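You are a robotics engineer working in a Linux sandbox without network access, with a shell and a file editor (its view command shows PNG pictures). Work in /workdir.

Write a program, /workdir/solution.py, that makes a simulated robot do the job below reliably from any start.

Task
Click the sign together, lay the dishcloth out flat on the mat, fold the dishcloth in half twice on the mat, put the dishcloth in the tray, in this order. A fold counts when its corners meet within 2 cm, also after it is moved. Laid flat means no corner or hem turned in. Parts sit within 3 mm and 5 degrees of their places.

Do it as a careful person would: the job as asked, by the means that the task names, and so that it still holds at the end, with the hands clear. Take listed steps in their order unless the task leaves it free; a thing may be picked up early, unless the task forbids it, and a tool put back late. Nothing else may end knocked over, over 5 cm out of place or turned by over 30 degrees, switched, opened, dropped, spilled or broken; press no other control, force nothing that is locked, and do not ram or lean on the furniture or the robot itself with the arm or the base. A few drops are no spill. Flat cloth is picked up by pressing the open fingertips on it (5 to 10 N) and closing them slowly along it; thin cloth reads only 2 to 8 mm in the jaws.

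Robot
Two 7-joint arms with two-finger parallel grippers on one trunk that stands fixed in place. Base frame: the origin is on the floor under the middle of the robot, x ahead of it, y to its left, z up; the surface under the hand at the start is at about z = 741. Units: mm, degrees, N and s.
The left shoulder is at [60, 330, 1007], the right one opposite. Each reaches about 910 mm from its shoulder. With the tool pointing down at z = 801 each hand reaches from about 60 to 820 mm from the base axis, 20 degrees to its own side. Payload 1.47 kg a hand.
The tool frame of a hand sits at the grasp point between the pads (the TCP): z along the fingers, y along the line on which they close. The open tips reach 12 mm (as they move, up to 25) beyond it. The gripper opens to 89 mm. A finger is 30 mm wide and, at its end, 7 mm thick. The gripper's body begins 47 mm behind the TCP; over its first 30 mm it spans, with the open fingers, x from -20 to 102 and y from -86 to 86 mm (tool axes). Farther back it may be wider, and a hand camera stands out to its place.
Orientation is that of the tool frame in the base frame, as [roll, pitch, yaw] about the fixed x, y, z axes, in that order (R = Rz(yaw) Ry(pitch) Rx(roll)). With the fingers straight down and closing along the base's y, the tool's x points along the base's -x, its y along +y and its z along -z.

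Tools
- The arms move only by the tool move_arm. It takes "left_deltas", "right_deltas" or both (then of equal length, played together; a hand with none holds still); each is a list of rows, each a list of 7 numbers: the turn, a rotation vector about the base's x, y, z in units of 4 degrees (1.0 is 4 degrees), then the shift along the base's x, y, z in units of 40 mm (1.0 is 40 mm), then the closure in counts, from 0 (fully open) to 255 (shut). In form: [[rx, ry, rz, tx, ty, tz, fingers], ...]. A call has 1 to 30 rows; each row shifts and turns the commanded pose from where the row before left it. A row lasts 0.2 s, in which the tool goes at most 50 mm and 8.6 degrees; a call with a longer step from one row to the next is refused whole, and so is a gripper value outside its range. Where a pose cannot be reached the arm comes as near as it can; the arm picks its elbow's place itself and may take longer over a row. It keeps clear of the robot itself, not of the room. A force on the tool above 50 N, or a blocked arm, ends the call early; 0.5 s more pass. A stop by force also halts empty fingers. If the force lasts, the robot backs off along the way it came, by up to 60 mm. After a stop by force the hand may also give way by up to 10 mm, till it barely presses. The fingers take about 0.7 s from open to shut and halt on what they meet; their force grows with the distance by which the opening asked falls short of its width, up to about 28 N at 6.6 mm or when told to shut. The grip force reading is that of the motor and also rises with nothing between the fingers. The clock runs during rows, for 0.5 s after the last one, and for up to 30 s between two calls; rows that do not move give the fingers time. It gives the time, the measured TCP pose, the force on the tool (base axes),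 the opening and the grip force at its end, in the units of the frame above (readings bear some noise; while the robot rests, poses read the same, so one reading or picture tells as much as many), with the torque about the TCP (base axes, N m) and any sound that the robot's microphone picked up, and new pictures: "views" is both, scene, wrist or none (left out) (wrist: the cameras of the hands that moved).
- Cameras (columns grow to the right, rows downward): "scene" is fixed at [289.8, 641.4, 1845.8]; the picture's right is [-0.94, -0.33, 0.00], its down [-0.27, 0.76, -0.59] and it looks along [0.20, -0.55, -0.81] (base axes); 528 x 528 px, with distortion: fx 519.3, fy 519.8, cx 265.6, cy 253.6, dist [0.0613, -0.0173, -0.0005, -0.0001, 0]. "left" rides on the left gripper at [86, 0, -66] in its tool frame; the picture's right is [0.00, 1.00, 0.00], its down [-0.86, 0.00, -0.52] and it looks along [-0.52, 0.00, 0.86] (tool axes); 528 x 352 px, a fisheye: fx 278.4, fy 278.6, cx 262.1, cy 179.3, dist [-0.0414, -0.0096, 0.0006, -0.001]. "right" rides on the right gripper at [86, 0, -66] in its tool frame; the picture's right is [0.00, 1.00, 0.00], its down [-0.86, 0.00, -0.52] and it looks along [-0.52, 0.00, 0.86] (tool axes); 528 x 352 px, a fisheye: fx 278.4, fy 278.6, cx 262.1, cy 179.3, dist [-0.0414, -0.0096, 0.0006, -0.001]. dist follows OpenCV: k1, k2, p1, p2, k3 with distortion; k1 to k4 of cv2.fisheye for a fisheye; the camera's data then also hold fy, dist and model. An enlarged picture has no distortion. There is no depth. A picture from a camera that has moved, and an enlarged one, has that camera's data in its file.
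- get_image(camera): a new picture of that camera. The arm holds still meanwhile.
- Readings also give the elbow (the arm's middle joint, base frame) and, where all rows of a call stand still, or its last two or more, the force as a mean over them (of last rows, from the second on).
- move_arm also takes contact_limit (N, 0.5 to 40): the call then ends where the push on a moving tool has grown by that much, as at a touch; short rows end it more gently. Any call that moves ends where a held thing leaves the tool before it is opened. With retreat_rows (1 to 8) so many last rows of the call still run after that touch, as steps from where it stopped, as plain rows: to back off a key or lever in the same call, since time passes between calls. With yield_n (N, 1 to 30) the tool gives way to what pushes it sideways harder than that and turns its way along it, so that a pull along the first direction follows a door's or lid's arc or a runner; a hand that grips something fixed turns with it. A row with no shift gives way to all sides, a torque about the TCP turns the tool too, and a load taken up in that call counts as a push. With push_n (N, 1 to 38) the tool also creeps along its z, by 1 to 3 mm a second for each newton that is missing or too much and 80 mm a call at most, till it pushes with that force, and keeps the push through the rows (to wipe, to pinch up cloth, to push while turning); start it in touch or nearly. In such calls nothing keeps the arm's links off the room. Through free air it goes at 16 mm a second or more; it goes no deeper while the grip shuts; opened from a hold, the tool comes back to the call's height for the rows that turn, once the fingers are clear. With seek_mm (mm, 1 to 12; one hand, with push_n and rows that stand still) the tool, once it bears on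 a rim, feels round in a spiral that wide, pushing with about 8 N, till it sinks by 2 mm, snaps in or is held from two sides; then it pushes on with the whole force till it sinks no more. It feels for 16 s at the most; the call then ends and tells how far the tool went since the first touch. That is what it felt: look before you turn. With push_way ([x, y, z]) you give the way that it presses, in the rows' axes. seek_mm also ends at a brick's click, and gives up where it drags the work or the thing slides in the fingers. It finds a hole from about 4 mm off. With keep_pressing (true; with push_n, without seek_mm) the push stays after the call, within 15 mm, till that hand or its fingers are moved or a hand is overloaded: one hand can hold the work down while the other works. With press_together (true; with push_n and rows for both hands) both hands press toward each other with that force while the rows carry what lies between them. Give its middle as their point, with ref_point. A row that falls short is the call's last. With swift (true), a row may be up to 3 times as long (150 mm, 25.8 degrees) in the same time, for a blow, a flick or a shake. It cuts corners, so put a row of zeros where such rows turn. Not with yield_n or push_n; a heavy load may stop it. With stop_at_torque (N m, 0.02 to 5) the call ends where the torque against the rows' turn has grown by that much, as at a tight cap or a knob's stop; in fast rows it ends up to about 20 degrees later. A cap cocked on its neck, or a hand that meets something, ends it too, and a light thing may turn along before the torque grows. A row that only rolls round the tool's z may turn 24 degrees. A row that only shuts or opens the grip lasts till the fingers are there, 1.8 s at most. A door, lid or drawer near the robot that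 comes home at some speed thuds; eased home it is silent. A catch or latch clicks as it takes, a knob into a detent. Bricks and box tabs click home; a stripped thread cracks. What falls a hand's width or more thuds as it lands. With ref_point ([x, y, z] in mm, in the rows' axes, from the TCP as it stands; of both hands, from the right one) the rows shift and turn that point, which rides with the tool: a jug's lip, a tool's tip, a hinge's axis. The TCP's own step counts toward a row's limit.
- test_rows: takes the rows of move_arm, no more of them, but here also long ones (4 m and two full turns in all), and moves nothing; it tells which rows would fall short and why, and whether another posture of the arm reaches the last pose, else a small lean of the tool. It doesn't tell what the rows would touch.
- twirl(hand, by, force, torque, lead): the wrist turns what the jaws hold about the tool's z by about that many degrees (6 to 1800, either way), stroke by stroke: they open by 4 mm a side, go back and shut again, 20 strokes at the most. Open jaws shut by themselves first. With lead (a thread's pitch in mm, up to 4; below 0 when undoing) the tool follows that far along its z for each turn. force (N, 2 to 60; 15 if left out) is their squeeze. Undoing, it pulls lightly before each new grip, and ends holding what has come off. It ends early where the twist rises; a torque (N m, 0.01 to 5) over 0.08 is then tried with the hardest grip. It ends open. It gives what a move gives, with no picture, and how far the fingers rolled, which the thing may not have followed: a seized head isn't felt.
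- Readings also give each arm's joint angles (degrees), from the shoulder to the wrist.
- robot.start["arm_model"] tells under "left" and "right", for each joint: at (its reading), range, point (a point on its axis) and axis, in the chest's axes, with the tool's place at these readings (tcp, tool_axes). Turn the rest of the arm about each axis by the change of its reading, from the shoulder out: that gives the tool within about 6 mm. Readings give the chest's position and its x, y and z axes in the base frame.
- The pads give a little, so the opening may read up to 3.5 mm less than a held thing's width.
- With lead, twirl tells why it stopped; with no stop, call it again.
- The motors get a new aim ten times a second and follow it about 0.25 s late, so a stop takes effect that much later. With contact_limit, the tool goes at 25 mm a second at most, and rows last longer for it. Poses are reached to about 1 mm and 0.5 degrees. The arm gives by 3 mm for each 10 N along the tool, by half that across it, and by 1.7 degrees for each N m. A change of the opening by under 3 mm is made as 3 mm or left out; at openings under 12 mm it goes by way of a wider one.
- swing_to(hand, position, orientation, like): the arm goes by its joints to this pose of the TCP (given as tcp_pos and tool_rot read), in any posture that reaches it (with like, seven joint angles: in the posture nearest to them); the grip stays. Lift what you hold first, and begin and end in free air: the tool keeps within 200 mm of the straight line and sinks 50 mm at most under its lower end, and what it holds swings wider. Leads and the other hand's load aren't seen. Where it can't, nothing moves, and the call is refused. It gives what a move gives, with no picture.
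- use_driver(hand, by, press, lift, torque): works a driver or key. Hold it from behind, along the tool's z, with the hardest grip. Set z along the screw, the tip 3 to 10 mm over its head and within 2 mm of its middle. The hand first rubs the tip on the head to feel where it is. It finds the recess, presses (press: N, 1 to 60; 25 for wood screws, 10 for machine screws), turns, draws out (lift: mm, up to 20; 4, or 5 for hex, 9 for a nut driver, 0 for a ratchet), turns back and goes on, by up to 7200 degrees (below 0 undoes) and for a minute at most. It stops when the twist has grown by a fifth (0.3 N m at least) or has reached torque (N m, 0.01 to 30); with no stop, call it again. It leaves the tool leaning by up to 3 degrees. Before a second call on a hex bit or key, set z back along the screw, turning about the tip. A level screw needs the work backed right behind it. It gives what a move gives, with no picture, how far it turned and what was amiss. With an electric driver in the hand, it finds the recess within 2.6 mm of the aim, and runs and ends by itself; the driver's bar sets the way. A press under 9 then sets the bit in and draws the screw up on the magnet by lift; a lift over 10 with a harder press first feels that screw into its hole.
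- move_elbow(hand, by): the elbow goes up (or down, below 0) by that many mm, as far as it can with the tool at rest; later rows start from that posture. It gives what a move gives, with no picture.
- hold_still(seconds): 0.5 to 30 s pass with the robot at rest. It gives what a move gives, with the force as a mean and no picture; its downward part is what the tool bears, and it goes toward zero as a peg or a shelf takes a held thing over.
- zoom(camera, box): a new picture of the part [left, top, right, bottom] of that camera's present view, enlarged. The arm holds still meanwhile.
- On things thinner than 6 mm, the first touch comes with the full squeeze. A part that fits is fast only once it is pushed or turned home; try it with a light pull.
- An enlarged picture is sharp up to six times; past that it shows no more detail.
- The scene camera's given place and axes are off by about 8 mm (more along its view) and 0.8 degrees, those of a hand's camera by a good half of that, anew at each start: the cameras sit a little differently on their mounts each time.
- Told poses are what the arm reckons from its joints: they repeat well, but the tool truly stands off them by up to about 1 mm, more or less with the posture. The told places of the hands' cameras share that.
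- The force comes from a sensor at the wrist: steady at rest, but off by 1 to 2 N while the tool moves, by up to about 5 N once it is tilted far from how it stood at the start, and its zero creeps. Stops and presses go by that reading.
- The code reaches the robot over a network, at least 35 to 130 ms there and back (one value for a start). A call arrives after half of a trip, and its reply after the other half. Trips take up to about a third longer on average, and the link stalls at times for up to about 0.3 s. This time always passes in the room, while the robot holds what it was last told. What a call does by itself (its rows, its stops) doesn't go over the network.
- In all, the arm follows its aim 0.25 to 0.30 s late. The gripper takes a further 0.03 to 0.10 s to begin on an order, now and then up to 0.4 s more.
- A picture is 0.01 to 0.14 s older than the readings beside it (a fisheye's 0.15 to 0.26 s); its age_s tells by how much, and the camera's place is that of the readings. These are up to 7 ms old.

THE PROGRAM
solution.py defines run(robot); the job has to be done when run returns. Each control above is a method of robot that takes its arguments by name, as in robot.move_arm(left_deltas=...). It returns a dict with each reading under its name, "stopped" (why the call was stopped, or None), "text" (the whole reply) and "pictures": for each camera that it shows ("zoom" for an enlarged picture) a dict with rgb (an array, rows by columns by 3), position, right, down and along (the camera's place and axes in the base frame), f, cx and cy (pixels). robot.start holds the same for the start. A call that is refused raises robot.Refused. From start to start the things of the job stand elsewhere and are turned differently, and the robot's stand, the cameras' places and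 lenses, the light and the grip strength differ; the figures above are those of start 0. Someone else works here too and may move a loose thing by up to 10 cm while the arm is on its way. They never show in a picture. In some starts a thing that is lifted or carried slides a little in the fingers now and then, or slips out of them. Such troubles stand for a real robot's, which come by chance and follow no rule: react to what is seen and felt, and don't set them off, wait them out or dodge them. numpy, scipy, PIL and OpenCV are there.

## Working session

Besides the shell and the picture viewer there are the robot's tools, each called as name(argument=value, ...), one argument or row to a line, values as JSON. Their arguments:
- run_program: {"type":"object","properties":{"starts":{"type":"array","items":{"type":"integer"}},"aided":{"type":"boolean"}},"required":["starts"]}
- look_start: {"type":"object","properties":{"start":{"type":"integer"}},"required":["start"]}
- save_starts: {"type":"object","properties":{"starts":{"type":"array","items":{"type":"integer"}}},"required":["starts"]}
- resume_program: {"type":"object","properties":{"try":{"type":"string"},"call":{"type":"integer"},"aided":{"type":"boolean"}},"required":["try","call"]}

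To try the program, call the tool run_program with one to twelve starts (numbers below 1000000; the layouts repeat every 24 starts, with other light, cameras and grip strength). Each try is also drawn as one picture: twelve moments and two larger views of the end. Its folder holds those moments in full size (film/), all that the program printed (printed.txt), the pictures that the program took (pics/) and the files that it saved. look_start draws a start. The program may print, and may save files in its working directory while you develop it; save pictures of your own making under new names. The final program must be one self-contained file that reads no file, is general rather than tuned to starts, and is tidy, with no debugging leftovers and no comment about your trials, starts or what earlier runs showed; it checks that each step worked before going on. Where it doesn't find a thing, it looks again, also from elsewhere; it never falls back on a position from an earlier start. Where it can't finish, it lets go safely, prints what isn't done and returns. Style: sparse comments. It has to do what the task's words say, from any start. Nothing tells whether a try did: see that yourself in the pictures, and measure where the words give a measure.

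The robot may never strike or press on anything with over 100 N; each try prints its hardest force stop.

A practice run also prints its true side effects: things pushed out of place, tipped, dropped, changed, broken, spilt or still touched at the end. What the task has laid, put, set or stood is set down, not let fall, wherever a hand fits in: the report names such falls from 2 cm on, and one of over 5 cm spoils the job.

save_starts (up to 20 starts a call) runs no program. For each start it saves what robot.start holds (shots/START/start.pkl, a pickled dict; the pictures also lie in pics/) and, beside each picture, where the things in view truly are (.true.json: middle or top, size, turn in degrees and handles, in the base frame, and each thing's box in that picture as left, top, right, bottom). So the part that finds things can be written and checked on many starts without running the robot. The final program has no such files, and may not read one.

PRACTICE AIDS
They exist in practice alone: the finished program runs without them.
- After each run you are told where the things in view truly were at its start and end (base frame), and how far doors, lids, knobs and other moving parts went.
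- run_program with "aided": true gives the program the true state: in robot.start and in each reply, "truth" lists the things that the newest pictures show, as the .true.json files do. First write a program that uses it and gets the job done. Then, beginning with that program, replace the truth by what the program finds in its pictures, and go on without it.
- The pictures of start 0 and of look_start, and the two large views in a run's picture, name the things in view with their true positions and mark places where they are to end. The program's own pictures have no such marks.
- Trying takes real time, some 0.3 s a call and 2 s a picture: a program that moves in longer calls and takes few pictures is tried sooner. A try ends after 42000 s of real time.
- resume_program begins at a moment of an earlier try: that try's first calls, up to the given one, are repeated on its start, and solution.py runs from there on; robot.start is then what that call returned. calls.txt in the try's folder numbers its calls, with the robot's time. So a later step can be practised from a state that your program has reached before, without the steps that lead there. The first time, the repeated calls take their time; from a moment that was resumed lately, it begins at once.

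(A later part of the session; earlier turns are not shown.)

```bash
cd /workdir && cat src/g_sign.py
```

```text
# ---------------------------------------------------------------- handling the parts

SEATS = ((Post, Foot, (32, 0, 14)), (Post, Foot, (-32, 0, 14)), (Frame, Foot, (0, 0, 74)),
         (Card, Frame, (0, 0, 17)), (Clip, Card, (0, 0, 50)))
SEARCH = ((0, 0), (0, 1), (0, -1), (1.3, 0), (-1.3, 0), (0, 2), (0, -2), (0, 3.1), (0, -3.1), (0, 4.2), (0, -4.2))


def locate(rig, kind):
    """A loose part of this kind; if one is missing the table is searched again, and from under the cloth."""
    for shift in (0, 60, -60, None):
        loose = sorted((part for part in rig.all(kind) if not part.host), key=lambda part: part.fumbled)
        if any(part.touches_cloth for part in loose[:1]) and kind is not Card:
            uncover(rig)
        for part in loose:
            if not (part.confirmed or inspect(rig, part)):
                rig.parts.remove(part)
                rig.strayed = True
        if len(rig.all(kind)) == dict(KIT)[kind]:
            if loose[0].touches_cloth and kind is not Card and not rig.uncovered:
                return locate(rig, kind)
            return loose[0]
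        if shift is None:
            raise Hopeless(f"the {kind.__name__.lower()} was not found")
        if shift == 60 or not (shift or rig.strayed):
            uncover(rig)
        rig.doubted, views = [], list(look_over(rig, shift))
        take_stock(rig, views, [kind])
        if len(rig.all(kind)) < dict(KIT)[kind] and rig.strayed:
            hunt(rig, kind, views)


def look_again(hand, part):
    """Measures a part from the place where the hand waits to take it."""
    part.confirmed, part.fumbled, hand.rig.fumbles = False, part.fumbled + 1, hand.rig.fumbles + 1
    if settle_on(hand.rig, part, [hand.eye.zoom(part.centre, 130)], 4) < max(0.3, 0.82 - 0.2 * hand.rig.fumbles):
        raise Failed(f"the {part.name} has been moved")


def take_hold(hand, part, width, hold):
    """Counts the part as held if the fingers have shut to its width; if not they open and draw back."""
    if not -4.5 < hand.width - width < 2.5 or hand.width < 0.3:
        hand.grip(opening_for(width))
        hand.move(hand.aim_p + (-hand.aim_R[:, 2] if part.holder else Z) * HOVER)
        part.missed += 1
        raise Failed(f"the {part.name} was not gripped")
    R = hand.R @ hold[1].T
    part.place(hand.p - R @ hold[0], R, holder=hand)
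    hand.held, hand.squeezed, hand.rig.fumbles = part, float(hand.width), 0


def pick(hand, part, grip):
    p, R = compose(part.pose, grip.take)
    hand.other.park()
    hand.grip(opening_for(grip.width))
    hand.go(p + Z * HOVER, R)
    look_again(hand, part)
    p, R = compose(part.pose, grip.take)
    hand.move(p + Z * 35, R, rest=1)
    hand.play(hand.line(p, step=5), contact_limit=5)
    if hand.p[2] < p[2] + 3:
        hand.grip(0)
    take_hold(hand, part, grip.width, grip.hold)
    hand.move(hand.aim_p + Z * 18, step=4)
    hand.move(hand.aim_p + Z * (HOVER - 18), step=12)


def hand_over(card, give, take, goal, grip):
    """One hand pinches the flat card by its ends, with a corner of each fingertip, and holds it out for the other to take by its faces."""
    giver, taker, (p, R) = give.hand, take.hand, give.track[0]
    pinched = card.R.T @ (p - card.p), card.R.T @ R
    taker.park()
    taker.grip(opening_for(grip.width))
    giver.grip(89)
    giver.go(p + lead(R) * 60, R, give.posture)
    look_again(giver, card)
    (low, R), *track = carrying(card, pinched, goal)
    giver.home_in(low + Z * 5, R)
    giver.play([(None, None, None)] * 8, push_n=8, push_way=DOWN)
    giver.play([(None, None, w) for w in (85, 81, 77, 73, 0, 0, 0, 0)], push_n=8, push_way=DOWN)
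    take_hold(giver, card, 84, pinched)
    try:
        together([giver], [[(p, R, None) for p, R in track]])
        p, R = take.track[0]
        taker.go(p + lead(R) * 60, R, take.posture)
        still_held(giver)
        measure(giver.rig, card, [giver.eye.zoom(card.centre, 130)], (0.5, 1, 3), (8, 1, 1), axes=card.R)
        p, R = compose(card.pose, grip.hold)
        taker.move(p + lead(R) * 35, R)
        taker.move(p, step=6, rest=1)
        taker.grip(0)
        take_hold(taker, card, grip.width, grip.hold)
    except Failed:
        if giver.held:
            still_held(giver)
            giver.play(giver.line(at(giver.aim_p, low[2]), step=5), contact_limit=2.5)
            let_go(giver, (at(card.p, MAT), card.R))
        raise
    giver.held = None
    giver.grip(89)
    giver.move(giver.aim_p - giver.aim_R[:, 2] * 80, step=10)
    giver.park()
    taker.play(taker.line(taker.aim_p + Z * 90, step=12))


def lose(hand, part, how):
    """Gives a part up as fallen from where it last was."""
    part.fallen, part.confirmed, hand.rig.strayed = True, False, True
    part.place(at(part.p, TABLE), turn(Z, hand.outward(part.p) + 90))
    raise Failed(f"the {part.name} {how}")


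def still_held(hand):
    if hand.width < hand.squeezed - min(2, hand.squeezed / 2):
        part, hand.held = hand.held, None
        lose(hand, part, "slipped out of the fingers")


def tool_for(hand, pose):
    """The pose of the tool that brings the held part to this pose."""
    p, R = hand.held.local
    return pose[0] - pose[1] @ R.T @ p, pose[1] @ R.T


def let_go(hand, pose, host=None):
    hand.grip(opening_for(hand.squeezed))
    part, hand.held = hand.held, None
    part.place(*pose, host=host)
    top = max(piece[:, 2].max() for piece in part.pieces())
    hand.move(at(hand.aim_p, max(hand.aim_p[2] + HOVER, top + 40)), step=12)


def set_down(hand, pose):
    p, R = tool_for(hand, pose)
    hand.go(p + Z * HOVER, R)
    still_held(hand)
    part = hand.held
    if not hand.play(hand.line(p + Z * 14, step=5), contact_limit=5):
        hand.play(hand.line(p - Z * 3, step=3), contact_limit=2.5)
    part.confirmed, part.fumbled = abs(hand.p[2] - p[2]) < 4 and type(part) is Post, 0
    let_go(hand, pose)


def watch(hand, point):
    """Brings the other camera to look at the point along this hand's closing line; returns the cameras that see it."""
    watcher = hand.other
    watcher.grip(89)
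    spots = watcher.eye.vantages(point, watcher.outward(point) + np.arange(-60, 61, 20), (50, 65, 78), (270, 340), 8)
    arm = hand.body(hand.q[None], hand.width)[0]
    arm = arm[arm[:, 3] > 10]

    def drawback(spot):
        camera = spot[0] + spot[1] @ watcher.eye.place
        line = np.linspace(camera, point, 12)[:-1, None]
        gap = (norm(line - arm[:, :3]) - arm[:, 3]).min()
        return (spot[3] + 12 * (1 - abs(unit(point - camera) @ hand.R[:, 1])) + max(0, 30 - gap) / 4
                + max(0, 45 - watcher.room(spot[2][None], 89)[0]) / 4)

    for spot in sorted(spots, key=drawback)[:3]:
        try:
            watcher.go(*spot[:3])
            return [hand.eye, watcher.eye]
        except Failed:
            continue
    return [hand.eye]


def find_in_fingers(hand, views):
    """Measures the held part, which may have slid or turned between the pads."""
    part, (p, R), fits = hand.held, hand.held.pose, []
    for twist, slid in itertools.product((0, 10, -10, 22, -22, 34, -34), (0, 8, 16)):
        if fits and fits[0][0] > 0.93 or abs(twist) > 10 and max(fits, key=lambda way: way[0])[0] > 0.6:
            break
        spin = turn(hand.R[:, 1], twist)
        part.place(hand.p + spin @ (p - hand.p) - Z * slid, spin @ R, hand)
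        fits.append((measure(hand.rig, part, views, (4, 0.5, 4), (0.3, 4, 0.3), axes=hand.R) + 0.08 * (not fits), part.pose))
    support, pose = max(fits, key=lambda way: way[0])
    part.place(*(pose if support > 0.45 else (p, R)), hand)
    if support <= 0.45:
        raise Failed(f"the {part.name} is not seen in the fingers")


def sight_in(hand, eyes, foot, host):
    """Measures the held part and the sign with both cameras; along the sign the watching one alone compares the two."""
    rig, part = hand.rig, hand.held
    near = [eye.zoom(part.centre, 140) for eye in eyes]
    find_in_fingers(hand, near)
    whole = [eye.zoom((foot.centre + host.centre) / 2, 170 + host.p[2] - TABLE) for eye in eyes]
    if settle_on(rig, foot, whole, 6) < (0.35 if foot.confirmed else 0.5):
        raise Failed("the foot has been moved")
    if host is not foot:
        measure(rig, host, [eye.zoom(host.centre, 140) for eye in eyes], (0, 0.7, 0.7), (0.7, 0.3, 0.5), (3, 2, 1, 0.6), host.R)
    if type(part) in (Card, Clip):
        for thing, views in ((part, near), (foot, whole)):
            measure(rig, thing, views[-1:], (2, 0, 0), (0, 0, 0), (3, 2, 1, 0.6), foot.R)


def click_in(hand, foot, host, seat):
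    """Fits the held part into its seat, which is given in the host's frame."""
    rig, part = hand.rig, hand.held
    p, R = tool_for(hand, compose(host.pose, seat))
    hand.other.park()
    hand.go(p + Z * HOVER, R)
    still_held(hand)
    eyes = watch(hand, (part.centre + compose(host.pose, seat)[0]) / 2)
    sight_in(hand, eyes, foot, host)
    pose = compose(host.pose, seat)
    p, R = tool_for(hand, pose)
    hand.move(p + Z * HOVER, R)
    clicks = rig.clicks
    if hand.play(hand.line(p + Z * (part.travel + 5), step=2.5), contact_limit=4) and rig.clicks == clicks:
        raise Failed(f"the {part.name} has slid in the fingers")
    stops, resists = [], part.resists
    for along, across in SEARCH[:7 if type(part) is Card else None]:
        if rig.clicks > clicks:
            break
        hand.home_in(p + host.R @ (along, across, 0) + Z * (part.travel + 5), R)
        zero = hand.force
        hand.play(hand.line(hand.aim_p - Z * (part.travel + 6), step=2), contact_limit=3)
        dbg(part.name, along, across, 'left', hand.p - p, hand.force)  #dbg
        if hand.p[2] > p[2] + resists:
            bear_down(hand, zero, 6, p[2])
            dbg('  pushed', hand.p - p, hand.force)  #dbg
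        if hand.p[2] < p[2] + resists:
            break
        stops.append(hand.p[2] - p[2])
        resists = part.resists + max(0, np.median(stops) - part.travel - 2) * (len(stops) > 1)
    else:
        raise Failed(f"the {part.name} does not go in")
    home = rig.clicks > clicks or bear_down(hand, zero, part.takes, p[2] - 5)
    let_go(hand, pose, host)
    if not home:
        press_home(rig, part)


def bear_down(hand, zero, limit, lowest):
    """Pushes straight down till a click is heard or the limit is reached, then eases off; tells whether it got so far.

    Under load the arm gives outward and pitches, which would jam the part; each step takes that back.
    """
    p, R, aim_R, clicks = hand.p, hand.R, hand.aim_R, hand.rig.clicks
    way = -Z - 0.27 * heading(hand.outward(p))
    for _ in range(20):
        sideways = at(0.3 * (hand.force - zero) + (p - hand.p) * (0.3 if hand.held else 1), 0)
        step = (hand.aim_p + min(3.5, limit / 3) * way + sideways, R @ hand.R.T @ hand.aim_R, None)
        stopped = hand.play([step, (None, None, None)])
        dbg2('     ', (hand.p - p).round(1), (hand.force - zero).round(1), stopped or '', 'snap' if 'snap' in hand.rig.reading['text'] else '')  #dbg
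        home = hand.rig.clicks > clicks or (hand.force - zero)[2] > limit
        if home or stopped or hand.p[2] < lowest:
            break
    hand.play(hand.line(hand.p, aim_R, rows=4))
    return home


def press_home(rig, part):
    """Presses on the part from above with the shut fingertips, or with their lower edge where the tool has to lean."""
    top, lift, ways = part.p + part.R[:, 2] * part.crown, Z * (part.height - part.crown + 30), []
    tilts = np.repeat((0, 15, 30), 4)
    tools = np.array([tool(bearing(part.R[:, 0]) + spin, tilt) for spin, tilt in zip(itertools.cycle((0, 90, 180, 270)), tilts)])
    places = top - tools[:, :, 2] * tip(0) + tools[:, :, 0] * 14 * (tilts > 0)[:, None]
    for hand in rig.hands:
        q, strain = hand.chain.postures(places, tools)
        strain = np.maximum(strain, hand.chain.solve(places + lift, tools, q, relax=0)[1])
        cost = strain + tilts / 5 + 100 * (hand.room(q, 0, [other for other in rig.parts if other.host], alone=True) < 5)
        cost += 50 * (part.crown < part.height) * (np.abs(tools[:, :, 0] @ part.R[:, 0]) > 0.5) * (tilts > 0)
        ways.append((cost.min(), hand, places[cost.argmin()], tools[cost.argmin()]))
    _, hand, p, R = min(ways, key=lambda way: way[0])
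    hand.other.park()
    hand.grip(0)
    hand.go(p + lift, R)
    hand.home_in(p + Z * 14, R)
    zero = hand.force
    hand.play(hand.line(hand.aim_p - Z * 17, step=3), contact_limit=3)
    dbg('press left', hand.p - p, hand.side, round(np.degrees(np.arccos(min(1, -R[2, 2])))))  #dbg
    home = bear_down(hand, zero, 38, p[2] - 6)
    hand.move(p + lift)
    return home


def proudness(rig, part):
    """How far a fitted part stands above its seat; None if it is not seen there."""
    foot = rig.all(Foot)[0]
    seat, place = part.local, foot.local
    hands = sorted(rig.hands, key=lambda hand: norm(part.p - hand.chain.shoulder))
    for hand in hands:
        spots = hand.eye.vantages(part.centre, hand.outward(part.p) + np.arange(-40, 41, 20), (50, 65), (260,), alone=True)
        for spot in sorted(spots, key=lambda spot: spot[3] + 6 * abs(spot[1][:, 0] @ foot.R[:, 0]) - 4 * spot[1][2, 2])[:1]:
            hand.other.park()
            hand.grip(89)
            hand.go(*spot[:3])
            views = [hand.eye.zoom((part.centre + foot.centre) / 2, 150 + part.p[2] - TABLE)]
            rig.parts.remove(part)
            settle_on(rig, foot, views, 4)
            rig.parts.append(part)
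            support = measure(rig, part, views, (1.5, 0.5, 5), (0.5, 1.5, 0.5), axes=part.R)
            proud, part.local, foot.local = part.local[0][2] - seat[0][2], seat, place
            dbg('check', part.name, round(support, 2), round(proud, 1))  #dbg
            if support > 0.5:
                return proud
    return None


def back_off(rig):
    """Takes both hands up and away from whatever they are close to."""
    for hand in rig.hands:
        hand.aim_p, hand.aim_R = hand.p, hand.R
        if hand.held is None and hand.opening < 20:
            hand.grip(45)
        if hand.room(hand.q[None], hand.width, alone=True)[0] < 25:
            hand.play(hand.line(hand.p + Z * 60, step=12))


def free_spot(rig):
    spots = np.array([rig.mat[0] + (dx, dy, 0) for dx in (0, -70, 60) for dy in (-40, -130, 40)])
    return spots[np.minimum(rig.clearance(np.c_[spots, np.zeros(len(spots))][:, None], floor=False), 130).argmax()]


def make_sure(rig, part):
    """Looks at a fitted part and presses it home if it stands proud; tells whether it is seen in its seat."""
    for _ in range(3):
        proud = proudness(rig, part)
        if proud is None or proud < 2:
            return proud is not None
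        press_home(rig, part)
    raise Hopeless(f"the {part.name} does not go home")


def fetch(rig, part, seat):
    """Gets the part into a hand and returns the pose in which that hand can seat it, or else takes a step toward that."""
    seats, spot = [(seat[0], seat[1] @ turn(Z, spin)) for spin in part.spins], free_spot(rig)
    if way := part.missed < 2 and plan(rig, part, seats, spot):
        hand, grip, pose, final = way
        dbg('PLAN', part.name, hand.side, final)  #dbg
        pick(hand, part, grip)
        return pose if final else set_down(hand, pose)
    if way := part.missed < 2 and type(part) is Card and part.flat and plan_hand_over(rig, part, seats, spot):
        dbg('HANDOVER', way[0].hand.side, way[0].cost, way[1].cost, fmt(way[2][0]), fmt(way[2][1][:, 2] * 100), fmt(way[0].track[0][1].T * 100))  #dbg
        hand_over(part, *way[:-1])
        return way[-1]
    part.confirmed, part.missed = False, 0
    for foot in rig.all(Foot):
        if norm(part.centre - foot.p) < 200:
            inspect(rig, foot)
    stance = way_out(rig, part, spot)
    dbg('DRAG', part.name, stance.hand.side, stance.cost, fmt(part.centre), fmt(stance.track[-1][0] - stance.track[0][0]), fmt(stance.track[0][1] * 100))  #dbg
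    slide([stance], 10)
    part.place(part.p + stance.track[-1][0] - stance.track[0][0], part.R)
    return None


def look_on_sign(rig, part, p, R):
    """Looks for a part that has fallen at its seat; it may have dropped in or, if it is the card, stick there askew."""
    kind = type(part)
    expected = [kind(p + Z * up, R) for up in (0, part.travel / 2, part.travel)]
    askew = [R @ turn(Y, twist) for twist in (32, -32) if kind is Card]
    rig.parts.remove(part)
    if not examine(rig, kind, expected[0].centre, expected + [kind(expected[1].centre - A[:, 2] * part.height / 2, A) for A in askew]):
        rig.parts.append(part)


def dropped_in(rig, kind, host, seat):
    """Presses home a loose part that is known to sit in its seat; tells whether there was one."""
    for part in rig.all(kind):
        if part.confirmed and not (part.host or part.holder) and part.sits_in(*compose(host.pose, seat)):
            part.place(*compose(host.pose, seat), host=host)
            felt = press_home(rig, part)
            if not (make_sure(rig, part) or felt):
                lose(rig.right, part, "is not in its place")
            return True
    return False


def mount(rig, kind, host, place):
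    """Gets one part into its place on the host, picking up from wherever a failed attempt has left off."""
    foot, seat, troubles = rig.all(Foot)[0], (np.array(place, float), np.eye(3)), 0
    foot.confirmed = False
    for _ in range(18):
        hand = next((hand for hand in rig.hands if hand.held), None)
        try:
            for part in rig.all(kind):
                if part.host and norm(part.local[0] - place) < 10:
                    if make_sure(rig, part):
                        return
                    lose(rig.right, part, "is not in its place")
                fallen, part.fallen = part.fallen, False
                if fallen and norm((part.p - compose(host.pose, seat)[0])[:2]) < 30:
                    look_on_sign(rig, part, *compose(host.pose, seat))
            if hand:
                still_held(hand)
                if not inspect(rig, foot) or troubles % (4 if kind is Card else 2) == 0:
                    put_aside(hand)
                    if not (foot.confirmed or inspect(rig, foot)):
                        raise Failed("the foot was not found")
                    continue
            else:
                part = locate(rig, kind)
                if dropped_in(rig, kind, host, seat):
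                    return
                pose = fetch(rig, part, compose(host.pose, seat))
                if not pose:
                    continue
                hand, seat = part.holder, (seat[0], host.R.T @ pose[1])
            click_in(hand, foot, host, seat)
        except Failed as why:
            print(f"Trying again: {why}.")
            troubles += 1
            back_off(rig)
    raise Hopeless(f"the {kind.__name__.lower()} could not be fitted")


def put_aside(hand):
    """Sets the held part down on the mat in the way that suits the arm best."""
    part = hand.held
    rests = part.rests(free_spot(hand.rig)) or Part.rests(part, free_spot(hand.rig))
    rests += [(p, R @ turn(Z, spin)) for p, R in rests for spin in part.spins if type(part) is Post]
    rests, lifts = zip(*[((p + Z * lift, R), lift) for p, R in rests for lift in (0, 5, 10)])
    hold = (-part.local[1].T @ part.local[0], part.local[1].T)
    hand.held = None
    cost = effort(hand, [Grip(hold, hold, hand.squeezed, True, 0)], rests, part)[0] + np.multiply(lifts, 5)
    hand.held = part
    if not np.isfinite(cost.min()):
        raise Failed(f"the {part.name} cannot be set down")
    hand.other.park()
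    set_down(hand, rests[cost.argmin()])


def build_sign(rig):
    for kind, host, place in SEATS:
        mount(rig, kind, next(part for part in rig.all(host) if host is Foot or part.host), place)
```

```bash
cd /workdir && cat src/f_plan.py && cat src/d_parts.py
```

```text
# ---------------------------------------------------------------- choosing grips

HOVER = 50.0


def compose(pose, local):
    return pose[0] + pose[1] @ local[0], pose[1] @ local[1]


def opening_for(width):
    return float(np.clip(width + 15, 28, 89))


def effort(hand, grips, poses, part=None):
    """How hard each grip is in each pose, infinite if impossible: as the part is taken, or as the given part is held."""
    cost, free = np.full((len(grips), len(poses)), np.inf), []
    for (i, grip), (j, pose) in itertools.product(enumerate(grips), enumerate(poses)):
        p, R = compose(pose, grip.hold if part else grip.take)
        if norm(p - 240 * R[:, 2] - hand.chain.shoulder) > 760 or R[2, 2] > -0.1:
            continue
        balls = hand.shape(p + np.outer((0, 0.4, 1), Z * HOVER), np.tile(R, (3, 1, 1)), opening_for(grip.width))
        above = balls[0, :, 2] - balls[0, :, 3] - TABLE
        gap = hand.rig.clearance(balls, [part], floor=False).min()
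        if gap > 2 and above.min() > -1 and above[balls[0, :, 3] > 8].min() > 5:
            free.append((i, j, p, R, max(0, 6 - gap) / 2))
    if free:
        i, j, p, R, tight = map(np.array, zip(*free))
        q, strain = hand.chain.postures(p, R)
        strain = np.maximum(strain, hand.chain.solve(p + Z * HOVER, R, q, relax=0)[1])
        clear = hand.rig.clearance(hand.chain.links(q), [part]) > 10
        cost[i, j] = np.where((strain < 25) & clear, strain + tight, np.inf)
    return cost


def best_few(hand, grips, cost, count):
    order = np.argsort(cost)[:min(count, np.isfinite(cost).sum())]
    return hand, [grips[i] for i in order], np.array(cost)[order]


def cheapest(ways, poses, part):
    """For each pose, the (cost, hand, grip) that brings the part there best."""
    best = [(np.inf, None, None)] * len(poses)
    for hand, grips, cost in ways:
        total = effort(hand, grips, poses, part) + cost[:, None]
        for j in range(len(poses) if grips else 0):
            if total[:, j].min() < best[j][0]:
                best[j] = total[:, j].min(), hand, grips[total[:, j].argmin()]
    return best


def seating(hand, part, grips, seats, count):
    """The few of these grips that bring the part to one of its seats most easily."""
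    return best_few(hand, grips, effort(hand, grips, seats, part).min(1) + [grip.drawback for grip in grips], count)


def plan(rig, part, seats, spot):
    """Hand, grip, pose and whether that is a seat or only a step toward one on the spot; None if no hand can take the part."""
    grips, rests = part.grips(), part.rests(spot)
    costs = [effort(hand, grips, [part.pose])[:, 0] + [grip.drawback for grip in grips] for hand in rig.hands]

    def takes(suitable, count):
        return [best_few(hand, grips, np.where(suitable, cost, np.inf), count) for hand, cost in zip(rig.hands, costs)]

    plans = [(*way, pose, True) for way, pose in zip(cheapest(takes([grip.firm for grip in grips], 20), seats, part), seats)]
    if min(way[0] for way in plans) > 9 and rests:
        finals = [grip for grip in type(part)(*rests[0]).grips() if grip.firm and grip.drawback < 2]
        onward = [seating(hand, part, finals, seats, 4) for hand in rig.hands]
        rise = np.array([rests[0][1][2] @ grip.hold[1] for grip in grips])
        first = cheapest(takes((rise[:, 0] > -0.7) & (rise[:, 2] < -0.45), 8), rests, part)
        for (cost, hand, grip), then, pose in zip(first, cheapest(onward, rests, part), rests):
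            plans.append((0.6 * (cost + then[0]) + 5, hand, grip, pose, False))
    if min(way[0] for way in plans) > 25 and rests:
        shifts = part.shifts(spot)
        plans += [(25 + cost, hand, grip, pose, False) for (cost, hand, grip), pose in zip(cheapest(takes(True, 8), shifts, part), shifts)]
    best = min(plans, key=lambda way: way[0])
    return best[1:] if best[0] < 60 else None


def carrying(card, pinched, goal):
    """The track on which a tool, given in the card's frame, lifts the flat card and brings it to the goal."""
    (p, R), spin = card.pose, turn_between(card.R, goal[1])
    high, end = card.centre + Z * 60, Card(*goal).centre
    way = [(card.centre + Z * z, R) for z in (0, 3, 8, 16, 28, 44, 60)]
    way += [(high + (end - high) * t, Rotation.from_rotvec(spin * t, degrees=True).as_matrix() @ R)
            for t in ease(int(6 + max(norm(spin) / 3, norm(end - high) / 10)))]
    return [compose((centre - R[:, 2] * card.height / 2, R), pinched) for centre, R in way]


def plan_hand_over(rig, card, seats, spot):
    """Stances of the giving and the taking hand, the place where they meet, the new grip and its seat; None if there are none."""
    (p, R), top, goals, pinches, offers = card.pose, bearing(card.R[:, 2]), [], [], []
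    for shift, spin in itertools.product((0 * Y, 90 * Y, -90 * Y), range(-180, 180, 30)):
        held_out = turn(heading(top + spin - 90), 20) @ turn(Z, spin) @ R
        goals.append((spot + shift + Z * 85 - held_out[:, 2] * card.height / 2, held_out))
    for spin, tilt in ((0, 14), (0, 25), (180, -14), (180, -25), (0, -12), (180, 12)):
        axes = tool(top + spin, tilt)
        pinches.append((R.T @ (card.centre - p - axes[:, 2] * tip(84) + axes[:, 0] * 15 * np.sign(tilt)), R.T @ axes))
    finals = [grip for grip in Card(0 * Z, np.eye(3)).grips() if np.allclose(grip.take[1], grip.hold[1])]
    for hand in rig.hands:
        for (cost, _, grip), goal in zip(cheapest([seating(hand, card, finals, seats, 12)], goals, card), goals):
            offers += [(cost + norm(turn_between(R, goal[1])) / 40 + norm(goal[0] - p) / 150, hand, grip, goal)] if grip else []
    for _, taker, grip, goal in sorted(offers, key=lambda offer: offer[0])[:25]:
        takes = stances(taker, [[compose(goal, grip.hold)]], 28, 0, 1, [card])
        gives = stances(taker.other, [carrying(card, pinched, goal) for pinched in pinches], 89, np.array([0, 0, 0, 0, 3, 3]), 9, [card], 1)
        with contextlib.suppress(Failed):
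            pair = best_pair([give._replace(bodies=give.bodies[-1:]) for give in gives], takes, 25)
            return *pair, goal, grip, seats[effort(taker, [grip], seats, card)[0].argmin()]
    return None


def pressing_poses(hand, part):
    """Places, orientations and drawbacks with which the nearly shut fingertips can come to bear on the part; a post lies between them."""
    post, body, poses = type(part) is Post, part.pieces()[0], []
    length, spots = bearing(part.R[:, 2 if post else 0]), block((0, 22, -22), (0, 17, -17) if type(part) is Card else (0,), (0,))
    for spin, tilt, roll in itertools.product(range(0, 360, 180 if post else 30), (0, 25, -25, 45, -45, 60), (0, 20, -20, 35, -35, 50, -50)):
        R = tool(length + spin, tilt, roll)
        tips = block((-15, 15), (0,) if post else (-12, 12), (tip(10),)) @ R.T
        touch = np.average(tips, 0, np.exp(-tips[:, 2] / 2)) + post * turn(Z, length + spin) @ (0, 7 * sin(roll), 4 * abs(sin(roll)))
        awkward = abs(tilt) / 10 + abs(roll) / 6 + 6 * (abs(tilt) > 30 and type(part) is Card)
        poses += [(at(body.mean(0), body[:, 2].max()) + turn(Z, length) @ spot - touch, R, norm(spot) / 10 + awkward)
                  for spot in spots if R[2, 2] < -0.42]
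    p, R, cost = map(np.array, zip(*poses))
    for back in (0, 20, 40, 60):
        balls = hand.shape(p + lead(R) * back, R, 10)
        free = (hand.rig.clearance(balls, [part], floor=False) > 1) & ((balls[..., 2] - balls[..., 3])[:, balls[0, :, 3] > 8].min(1) > TABLE + 5)
        p, R, cost = p[free], R[free], cost[free]
        if not len(p):
            return p, R, cost
    few = cost.argsort()[np.unique(np.linspace(0, len(p) - 1, 250).astype(int))]
    few = few[hand.chain.postures(p[few], R[few])[1] < 15]
    return p[few], R[few], cost[few]


def way_out(rig, part, spot):
    """The stance in which the fingertips draw the part to where it lies freer."""
    shifts = np.array([heading(yaw) * length for yaw in range(0, 360, 10) for length in (45, 85, 125)])
    steps = np.linspace(0, shifts, 13).swapaxes(0, 1)
    gaps = rig.clearance(part.balls() + np.pad(steps, ((0, 0), (0, 0), (0, 1)))[:, :, None], [part], floor=False)
    ends = part.centre + shifts
    merit = np.minimum(gaps[:, -1], 70) - norm(ends - spot) / 4 - sum(np.maximum(0, 60 - norm(ends - place)) for place in rig.dragged)
    possible = (gaps.min(1) > np.minimum(gaps[:, 0], 6) - 1.5) & ((ends[:, :2] > rig.low + 60) & (ends[:, :2] < rig.high - 60)).all(1)
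    starts = {hand: pressing_poses(hand, part) for hand in rig.hands}
    for margin, i in itertools.product((7, 1), sorted(np.flatnonzero(possible), key=lambda i: -merit[i])[:40]):
        choices = []
        for hand, (places, tools, cost) in starts.items():
            fit = (np.abs(tools[:, 2, 1]) < 0.4) | (np.abs(tools[:, :, 1] @ unit(shifts[i])) < 0.2) | (type(part) is not Post)
            for step in steps[i, ::-3]:
                balls = hand.shape(places[fit] + step, tools[fit], 10)
                balls[..., 3] += (margin - 1) * (balls[..., 3] > 8)
                fit[fit] = rig.clearance(balls, [part], floor=False) > 1
            few = np.flatnonzero(fit)[:25]
            tracks = [[(p + step, R) for step in steps[i]] for p, R in zip(places[few], tools[few])]
            choices += stances(hand, tracks, 10, cost[few], 7, [part], 1) if tracks else []
        if choices:
            rig.dragged += [part.centre, ends[i]]
            return easiest(choices)
    raise Failed(f"no hand can get at the {part.name}")


# ---------------------------------------------------------------- the parts of the sign

def tint(weights):
    """A likeness made of weighted sums of the logarithms of red, green and blue."""
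    return lambda view: np.log(cv2.GaussianBlur(view.rgb, (0, 0), 0.7) + 4) @ np.float32(weights)


def gleam(view):
    """Steel differs from the ground in hue and is lighter than its own shadow; its highlights are cut off."""
    light = tint((0.4, 0.3, 0.3))(view)
    ground = np.log(cv2.medianBlur(np.uint8(view.rgb @ (0.4, 0.3, 0.3)), 151) + 4.0)
    return np.dstack([HUE(view), 0.95 * np.minimum(light - ground, 0.12)])


Grip = collections.namedtuple("Grip", "take hold width firm drawback")
WARM, RED, YELLOW, DARK = map(tint, ((1, 0, -1), (1, -1, 0), (0, 1, -1), (1, 0, -1.7)))
SOOTY = tint(((1, 3.5), (0, -3.5), (-1.7, 0)))
HUE = tint(np.kron(((1.5, 0.75), (0, -1.5), (-1.5, 0.75)), (1, -1)))
ANY = tint(np.kron(((0.3, 1, 0.5), (0.3, 0, -1), (0.3, -1, 0.5)), (1, -1)))


class Part:
    """Its own x runs along it and its z points up in the finished sign; the origin is in the middle of its underside."""

    solid, handles, spins = [], [], (0, 180)
    travel, resists, takes, slack, leeway = 11, 6, 37, 0, (2.2, 2.5, 3, 6)
    shade, levels, core, lies, raised, facing = "black", (0.4,), 1, [(np.eye(3), 0)], 0, 0
    lettering = ()

    def __init__(self, p, R):
        self.holder, self.host, self.local = None, None, (np.array(p, float), R)
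        self.confirmed, self.touches_cloth, self.fallen, self.fumbled, self.missed = False, False, False, 0, 0

    @property
    def pose(self):
        carrier = self.holder or self.host
        return self.local if carrier is None else (carrier.p + carrier.R @ self.local[0], carrier.R @ self.local[1])

    def place(self, p, R, holder=None, host=None):
        self.holder, self.host = holder, host
        carrier = holder or host
        self.local = (p, R) if carrier is None else (carrier.R.T @ (p - carrier.p), carrier.R.T @ R)

    p = property(lambda self: self.pose[0])
    R = property(lambda self: self.pose[1])
    height = property(lambda self: max(piece[:, 2].max() for piece in self.solid))
    centre = property(lambda self: self.p + self.R[:, 2] * self.height / 2)
    crown = height
    upright = property(lambda self: self.R[2, 2] > 0.8)
    name = property(lambda self: type(self).__name__.lower())

    def stands_on(self, other):
        return self is other or (self.host is not None and self.host.stands_on(other))

    def sits_in(self, p, R):
        """Whether a push from above is all that it needs to take on this upright pose."""
        return (np.abs([*((self.p - p) @ R), np.degrees(np.arccos(min(1, self.R[2, 2])))]) < self.leeway).all()

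    def pieces(self):
        return placed(self.solid, *self.pose)

    def boxes(self):
        return boxed(self.solid, *self.pose)

    def balls(self):
        balls = np.vstack([balls_in(piece.min(0) - 1, piece.max(0) + 1, 6) for piece in self.solid])
        return np.c_[balls[:, :3] @ self.local[1].T + self.local[0], balls[:, 3]]

    def marrow(self):
        """Points well inside it, in its own frame and about its centre."""
        boxes = boxed(self.solid, -Z * self.height / 2, np.eye(3))
        return np.vstack([Box(box.centre, box.R, np.maximum(1.4 * box.half, 2 * box.half - 5)).lattice()[::5] for box in boxes])

    def look(self):
        """The pieces whose outline shows in a picture, and the likeness that shows it."""
        return self.solid, DARK

    def guesses(self):
        """The poses that a rough sighting leaves open."""
        return [(self.p + shift * np.cross(Z, self.R[:, 0]), self.R) for shift in (0, 5, -5)]

    def read(self, view):
        """The outline of a toppled part leaves open where its top is; the lettering settles that."""
        side = unit(view.origin - self.centre) @ self.R[:, 1]
        if self.lettering and self.R[2, 2] < 0.95 and abs(side) > 0.4:
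            band = block(range(-18, 19), (np.sign(side) * self.solid[0][:, 1].max(),), self.lettering)
            bands = np.array([band, band * (1, 1, -1) + Z * self.height])
            lettered, blank = sample(self.look()[1](view), view.project(bands @ self.R.T + self.p)).std(1)
            if lettered < blank:
                self.place(2 * self.centre - self.p, self.R @ turn(Y, 180))

    def rests(self, spot):
        """Poses in which it can be put aside."""
        return [(spot, turn(Z, yaw)) for yaw in range(0, 360, 30)]

    def shifts(self, spot):
        """Poses in which a toppled part lies with its top toward the robot, so that a hand can stand it up."""
        spins = [turn(Z, yaw - bearing(self.R[:, 2])) for yaw in range(135, 226, 15) if abs(self.R[2, 2]) < 0.5]
        return [(at(spot, self.centre[2] + 1) + spin @ (self.p - self.centre), spin @ self.R) for spin in spins]

    def stances(self):
        """The orientations that it may take on as the fingers close, each with its drawback."""
        return [(self.R, 0.0)]

    def leans(self):
        return range(-60, 61, 10)

    def grips(self):
        p, R = self.pose
        floor = min(piece[:, 2].min() for piece in self.pieces())
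        grips = []
        for (middle, size, firm), (stance, drawback), axis in itertools.product(self.handles, self.stances(), range(3)):
            width = size[axis]
            if abs(stance[2, axis]) > 0.75 or width > 80:
                continue
            for y, lean in itertools.product((stance[:, axis], -stance[:, axis]), self.leans()):
                z = turn(y, lean) @ unit(y * y[2] - Z)
                axes = np.stack([np.cross(y, z), y, z], 1)
                tips = p + stance @ middle + 10 * z
                lowest = tips[2] - 15 * abs(axes[2, 0]) - (width / 2 + 12) * abs(y[2])
                tcp = tips + Z * max(0, floor + 1.3 - lowest) - tip(width) * z
                awkward = drawback + (width > 40) + 2 * (not firm) + (lean / 45) ** 2 * (self.name != "post")
                grips.append(Grip((R.T @ (tcp - p), R.T @ axes), (stance.T @ (tcp - p), stance.T @ axes),
                                  width, firm and width < 40, awkward))
        return grips


class Foot(Part):
    solid = [block((-55, 55), (-27.5, 27.5), (0, 14)), *(barrel([(4.4, 14), (4.4, 25)], x) for x in (-32, 32))]
    face = np.vstack([block((d - 55, 55 - d), (d - 27.5, 27.5 - d), (z,)) for d, z in ((0.25, 11.3), (0.9, 13), (3, 14))])

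    def look(self):
        return [self.face], WARM


class Post(Part):
    """Polished: only what faces up shows, for the rest mirrors the table."""

    solid = [barrel([(9, 0), (9, 60)]), barrel([(4.4, 60), (4.4, 68.5), (3, 71)])]
    handles = [((0, 0, 35), (18, 18, 71), True), ((0, 0, 14), (18, 18, 99), False), ((0, 0, 52), (18, 18, 99), False)]
    spins, shade, levels, core, lies = range(0, 360, 20), "steel", (0.8,), (0.85, 0.65, 1), [(turn(Y, 90), 0), (np.eye(3), 0.3)]
    slack, leeway = property(lambda self: 0 if self.upright else 0.6), (4, 4, 14, 6)

    def look(self):
        if self.upright:
            return self.solid, ANY
        up = self.R[2]
        side = unit(np.cross(up, Z))
        arc = [s * side * across + up * height for across, height in ((7.4, 3), (6.4, 6.4), (3.4, 8.3)) for s in (1, -1)]
        return [np.array([q * scale + Z * z for q in arc for z in ends]) for scale, ends in ((1, (0, 60)), (0.55, (60, 70.5)))], gleam

    def guesses(self):
        ways = [self.R] if self.upright else [self.R, self.R @ turn(Y, 180)]
        return [(self.centre - R[:, 2] * back, R) for R in ways for back in ((35.5,) if self.upright else (18, 27, 36, 45))]

    def rests(self, spot):
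        return [(spot + Z * 9 - heading(yaw) * 35, turn(Z, yaw) @ turn(Y, 90)) for yaw in range(0, 360, 30)]

    def stances(self):
        if self.upright:
            return [(self.R @ turn(Z, spin), 0.0) for spin in range(0, 90, 15)]
        lying = turn(Z, bearing(self.R[:, 2])) @ turn(Y, np.degrees(np.arccos(self.R[2, 2])))
        return [(lying @ turn(Z, spin), (spin / 9) ** 2) for spin in (-14, -7, 0, 7, 14)]

    def leans(self):
        return (-70, -55, 55, 70) if self.upright else (-35, -20, 0, 20, 35)


class Frame(Part):
    solid = [block((-46.7, 46.7), (-9.8, 9.8), (0, 17)), *(block((38 * s, 47 * s), (-4.4, 4.4), (17, 55.5)) for s in (1, -1))]
    handles = [((0, 0, 8.5), (94, 20, 17), True), *(((x, 0, 42), (9, 99, 99), False) for x in (42.5, -42.5))]
    crown, levels, lies = 17, (0.28, 0.6), [(np.eye(3), 0), (turn(X, 90), 0.15)]

    def look(self):
        return self.solid, DARK if self.holder or self.host or self.R[2, 2] > 0.9 else SOOTY


class Card(Part):
    solid, travel, resists, takes = [block((-42, 42), (-0.8, 0.8), (0, 60))], 39, 22, 10
    handles, lettering = [((0, 0, 49), (84, 2, 99), True)], range(5, 14)
    shade, levels, lies, raised, facing = "yellow", (0.3, 0.6, 0.9), [(np.eye(3), 0), (turn(X, 90), 0.15)], 8, 0.5
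    flat = property(lambda self: abs(self.R[2, 1]) > 0.99)
    in_block = property(lambda self: self.R[2, 2] > 0.98 and not (self.holder or self.host))

    def look(self):
        return [block((-42, 42), (-0.7, 0.7), (13 * self.in_block, 60))], YELLOW

    def rests(self, spot):
        return []

    def stances(self):
        if not self.in_block:
            return [(self.R, 0.0)]
        return [(turn(Z, bearing(self.R[:, 0])) @ turn(X, lean), (lean / 4) ** 2) for lean in (-6, -3, 0, 3, 6)]


class Clip(Part):
    solid, travel, resists, leeway = [block((-34.8, 34.8), (-5.9, 5.9), (0, 29.7))], 10, 9.5, (2.5, 4, 8, 10)
    handles, lettering = [((0, 0, 18), (70, 12, 99), True), ((0, 0, 15), (99, 99, 30), False)], range(21, 26)
    shade, levels, lies = "red", (0.5, 0.9), [(np.eye(3), 0), (turn(X, 90), 0.15)]

    def look(self):
        return self.solid, RED


def neighbours(rig, part):
    return [box for other in rig.parts if other is not part for box in other.boxes()] + rig.fixtures.get("block", []) + rig.fixtures["tray"]


def screens(rig, part):
    """What may stand between a camera and this part."""
    return neighbours(rig, part) + [box for hand in rig.hands for box in boxed(fingers(hand.width) + PALM, hand.p, hand.R)]


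def measure(rig, part, views, shift, twist, reaches=(8, 5, 3, 2, 1, 0.6), axes=np.eye(3)):
    """Fits the part and all on it to the pictures; it may shift and twist by about so much along the given axes."""
    (p, R), pivot, sights = part.pose, part.centre, []
    for member in (other for other in rig.parts if other.stands_on(part)):
        pieces, likeness = member.look()
        local = [(piece - pivot) @ axes for piece in placed(pieces, *member.pose)]
        sights += [(view, likeness(view), screens(rig, member), local) for view in views]
    p1, R1, support = fit(sights, pivot, axes, np.maximum([*shift, *twist], 0.01), reaches, part.slack)
    if support > 0.35:
        part.place(p1 + R1 @ axes.T @ (p - pivot), R1 @ axes.T @ R, part.holder, part.host)
    return support


def calibrate(hand, foot):
    """Finds how the camera really sits on the hand, from views of the foot's top."""
    eye, p, R = hand.eye, at(foot.p, TABLE), foot.R
    hand.other.park()
    spots = eye.vantages(p, hand.outward(p) + np.arange(-90, 91, 30), (15, 35, 55), (215, 260))
    chosen = sorted(spots, key=lambda spot: spot[3])[:1]
    for _ in range(min(6, len(spots) - 1)):
        chosen.append(max(spots, key=lambda spot: min(norm(turn_between(spot[1], other[1])) for other in chosen) - spot[3]))
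    seen = []
    for spot in sorted(chosen, key=lambda spot: spot[2][6]):
        hand.go(*spot[:3])
        view = eye.zoom(p, 165)
        p1, R1, support = fit([(view, WARM(view), screens(hand.rig, foot), [foot.face])], p, R,
                              (8, 8, 8, 2, 2, 3), (16, 12, 8, 5, 3, 2, 1, 0.6, 0.4), spacing=2)
        if support > 0.6:
            seen.append((view, view.project(foot.face @ R1.T + p1)))
    if len(seen) < 4:
        raise Failed("the foot is not where it was seen")

    def misses(v):
        face = foot.face @ (turn(Z, v[9]) @ R).T + p + v[6:9]
        return np.ravel([(view.mounted(v[:6]).project(face) - corners) * norm(p - view.origin) / view.focal[0]
                         for view, corners in seen])

    v = least_squares(lambda v: np.r_[misses(v) / 0.4, v[:3] / 4, v[3:6] / 0.4, v[8] / 0.5], np.zeros(10), loss="soft_l1").x
    if misses(v).std() > 0.8:
        raise Failed("the views of the foot do not agree")
    eye.mount, eye.calibrated = v[:6], True
    foot.place(at(p + v[6:9], TABLE), turn(Z, v[9]) @ R)
```

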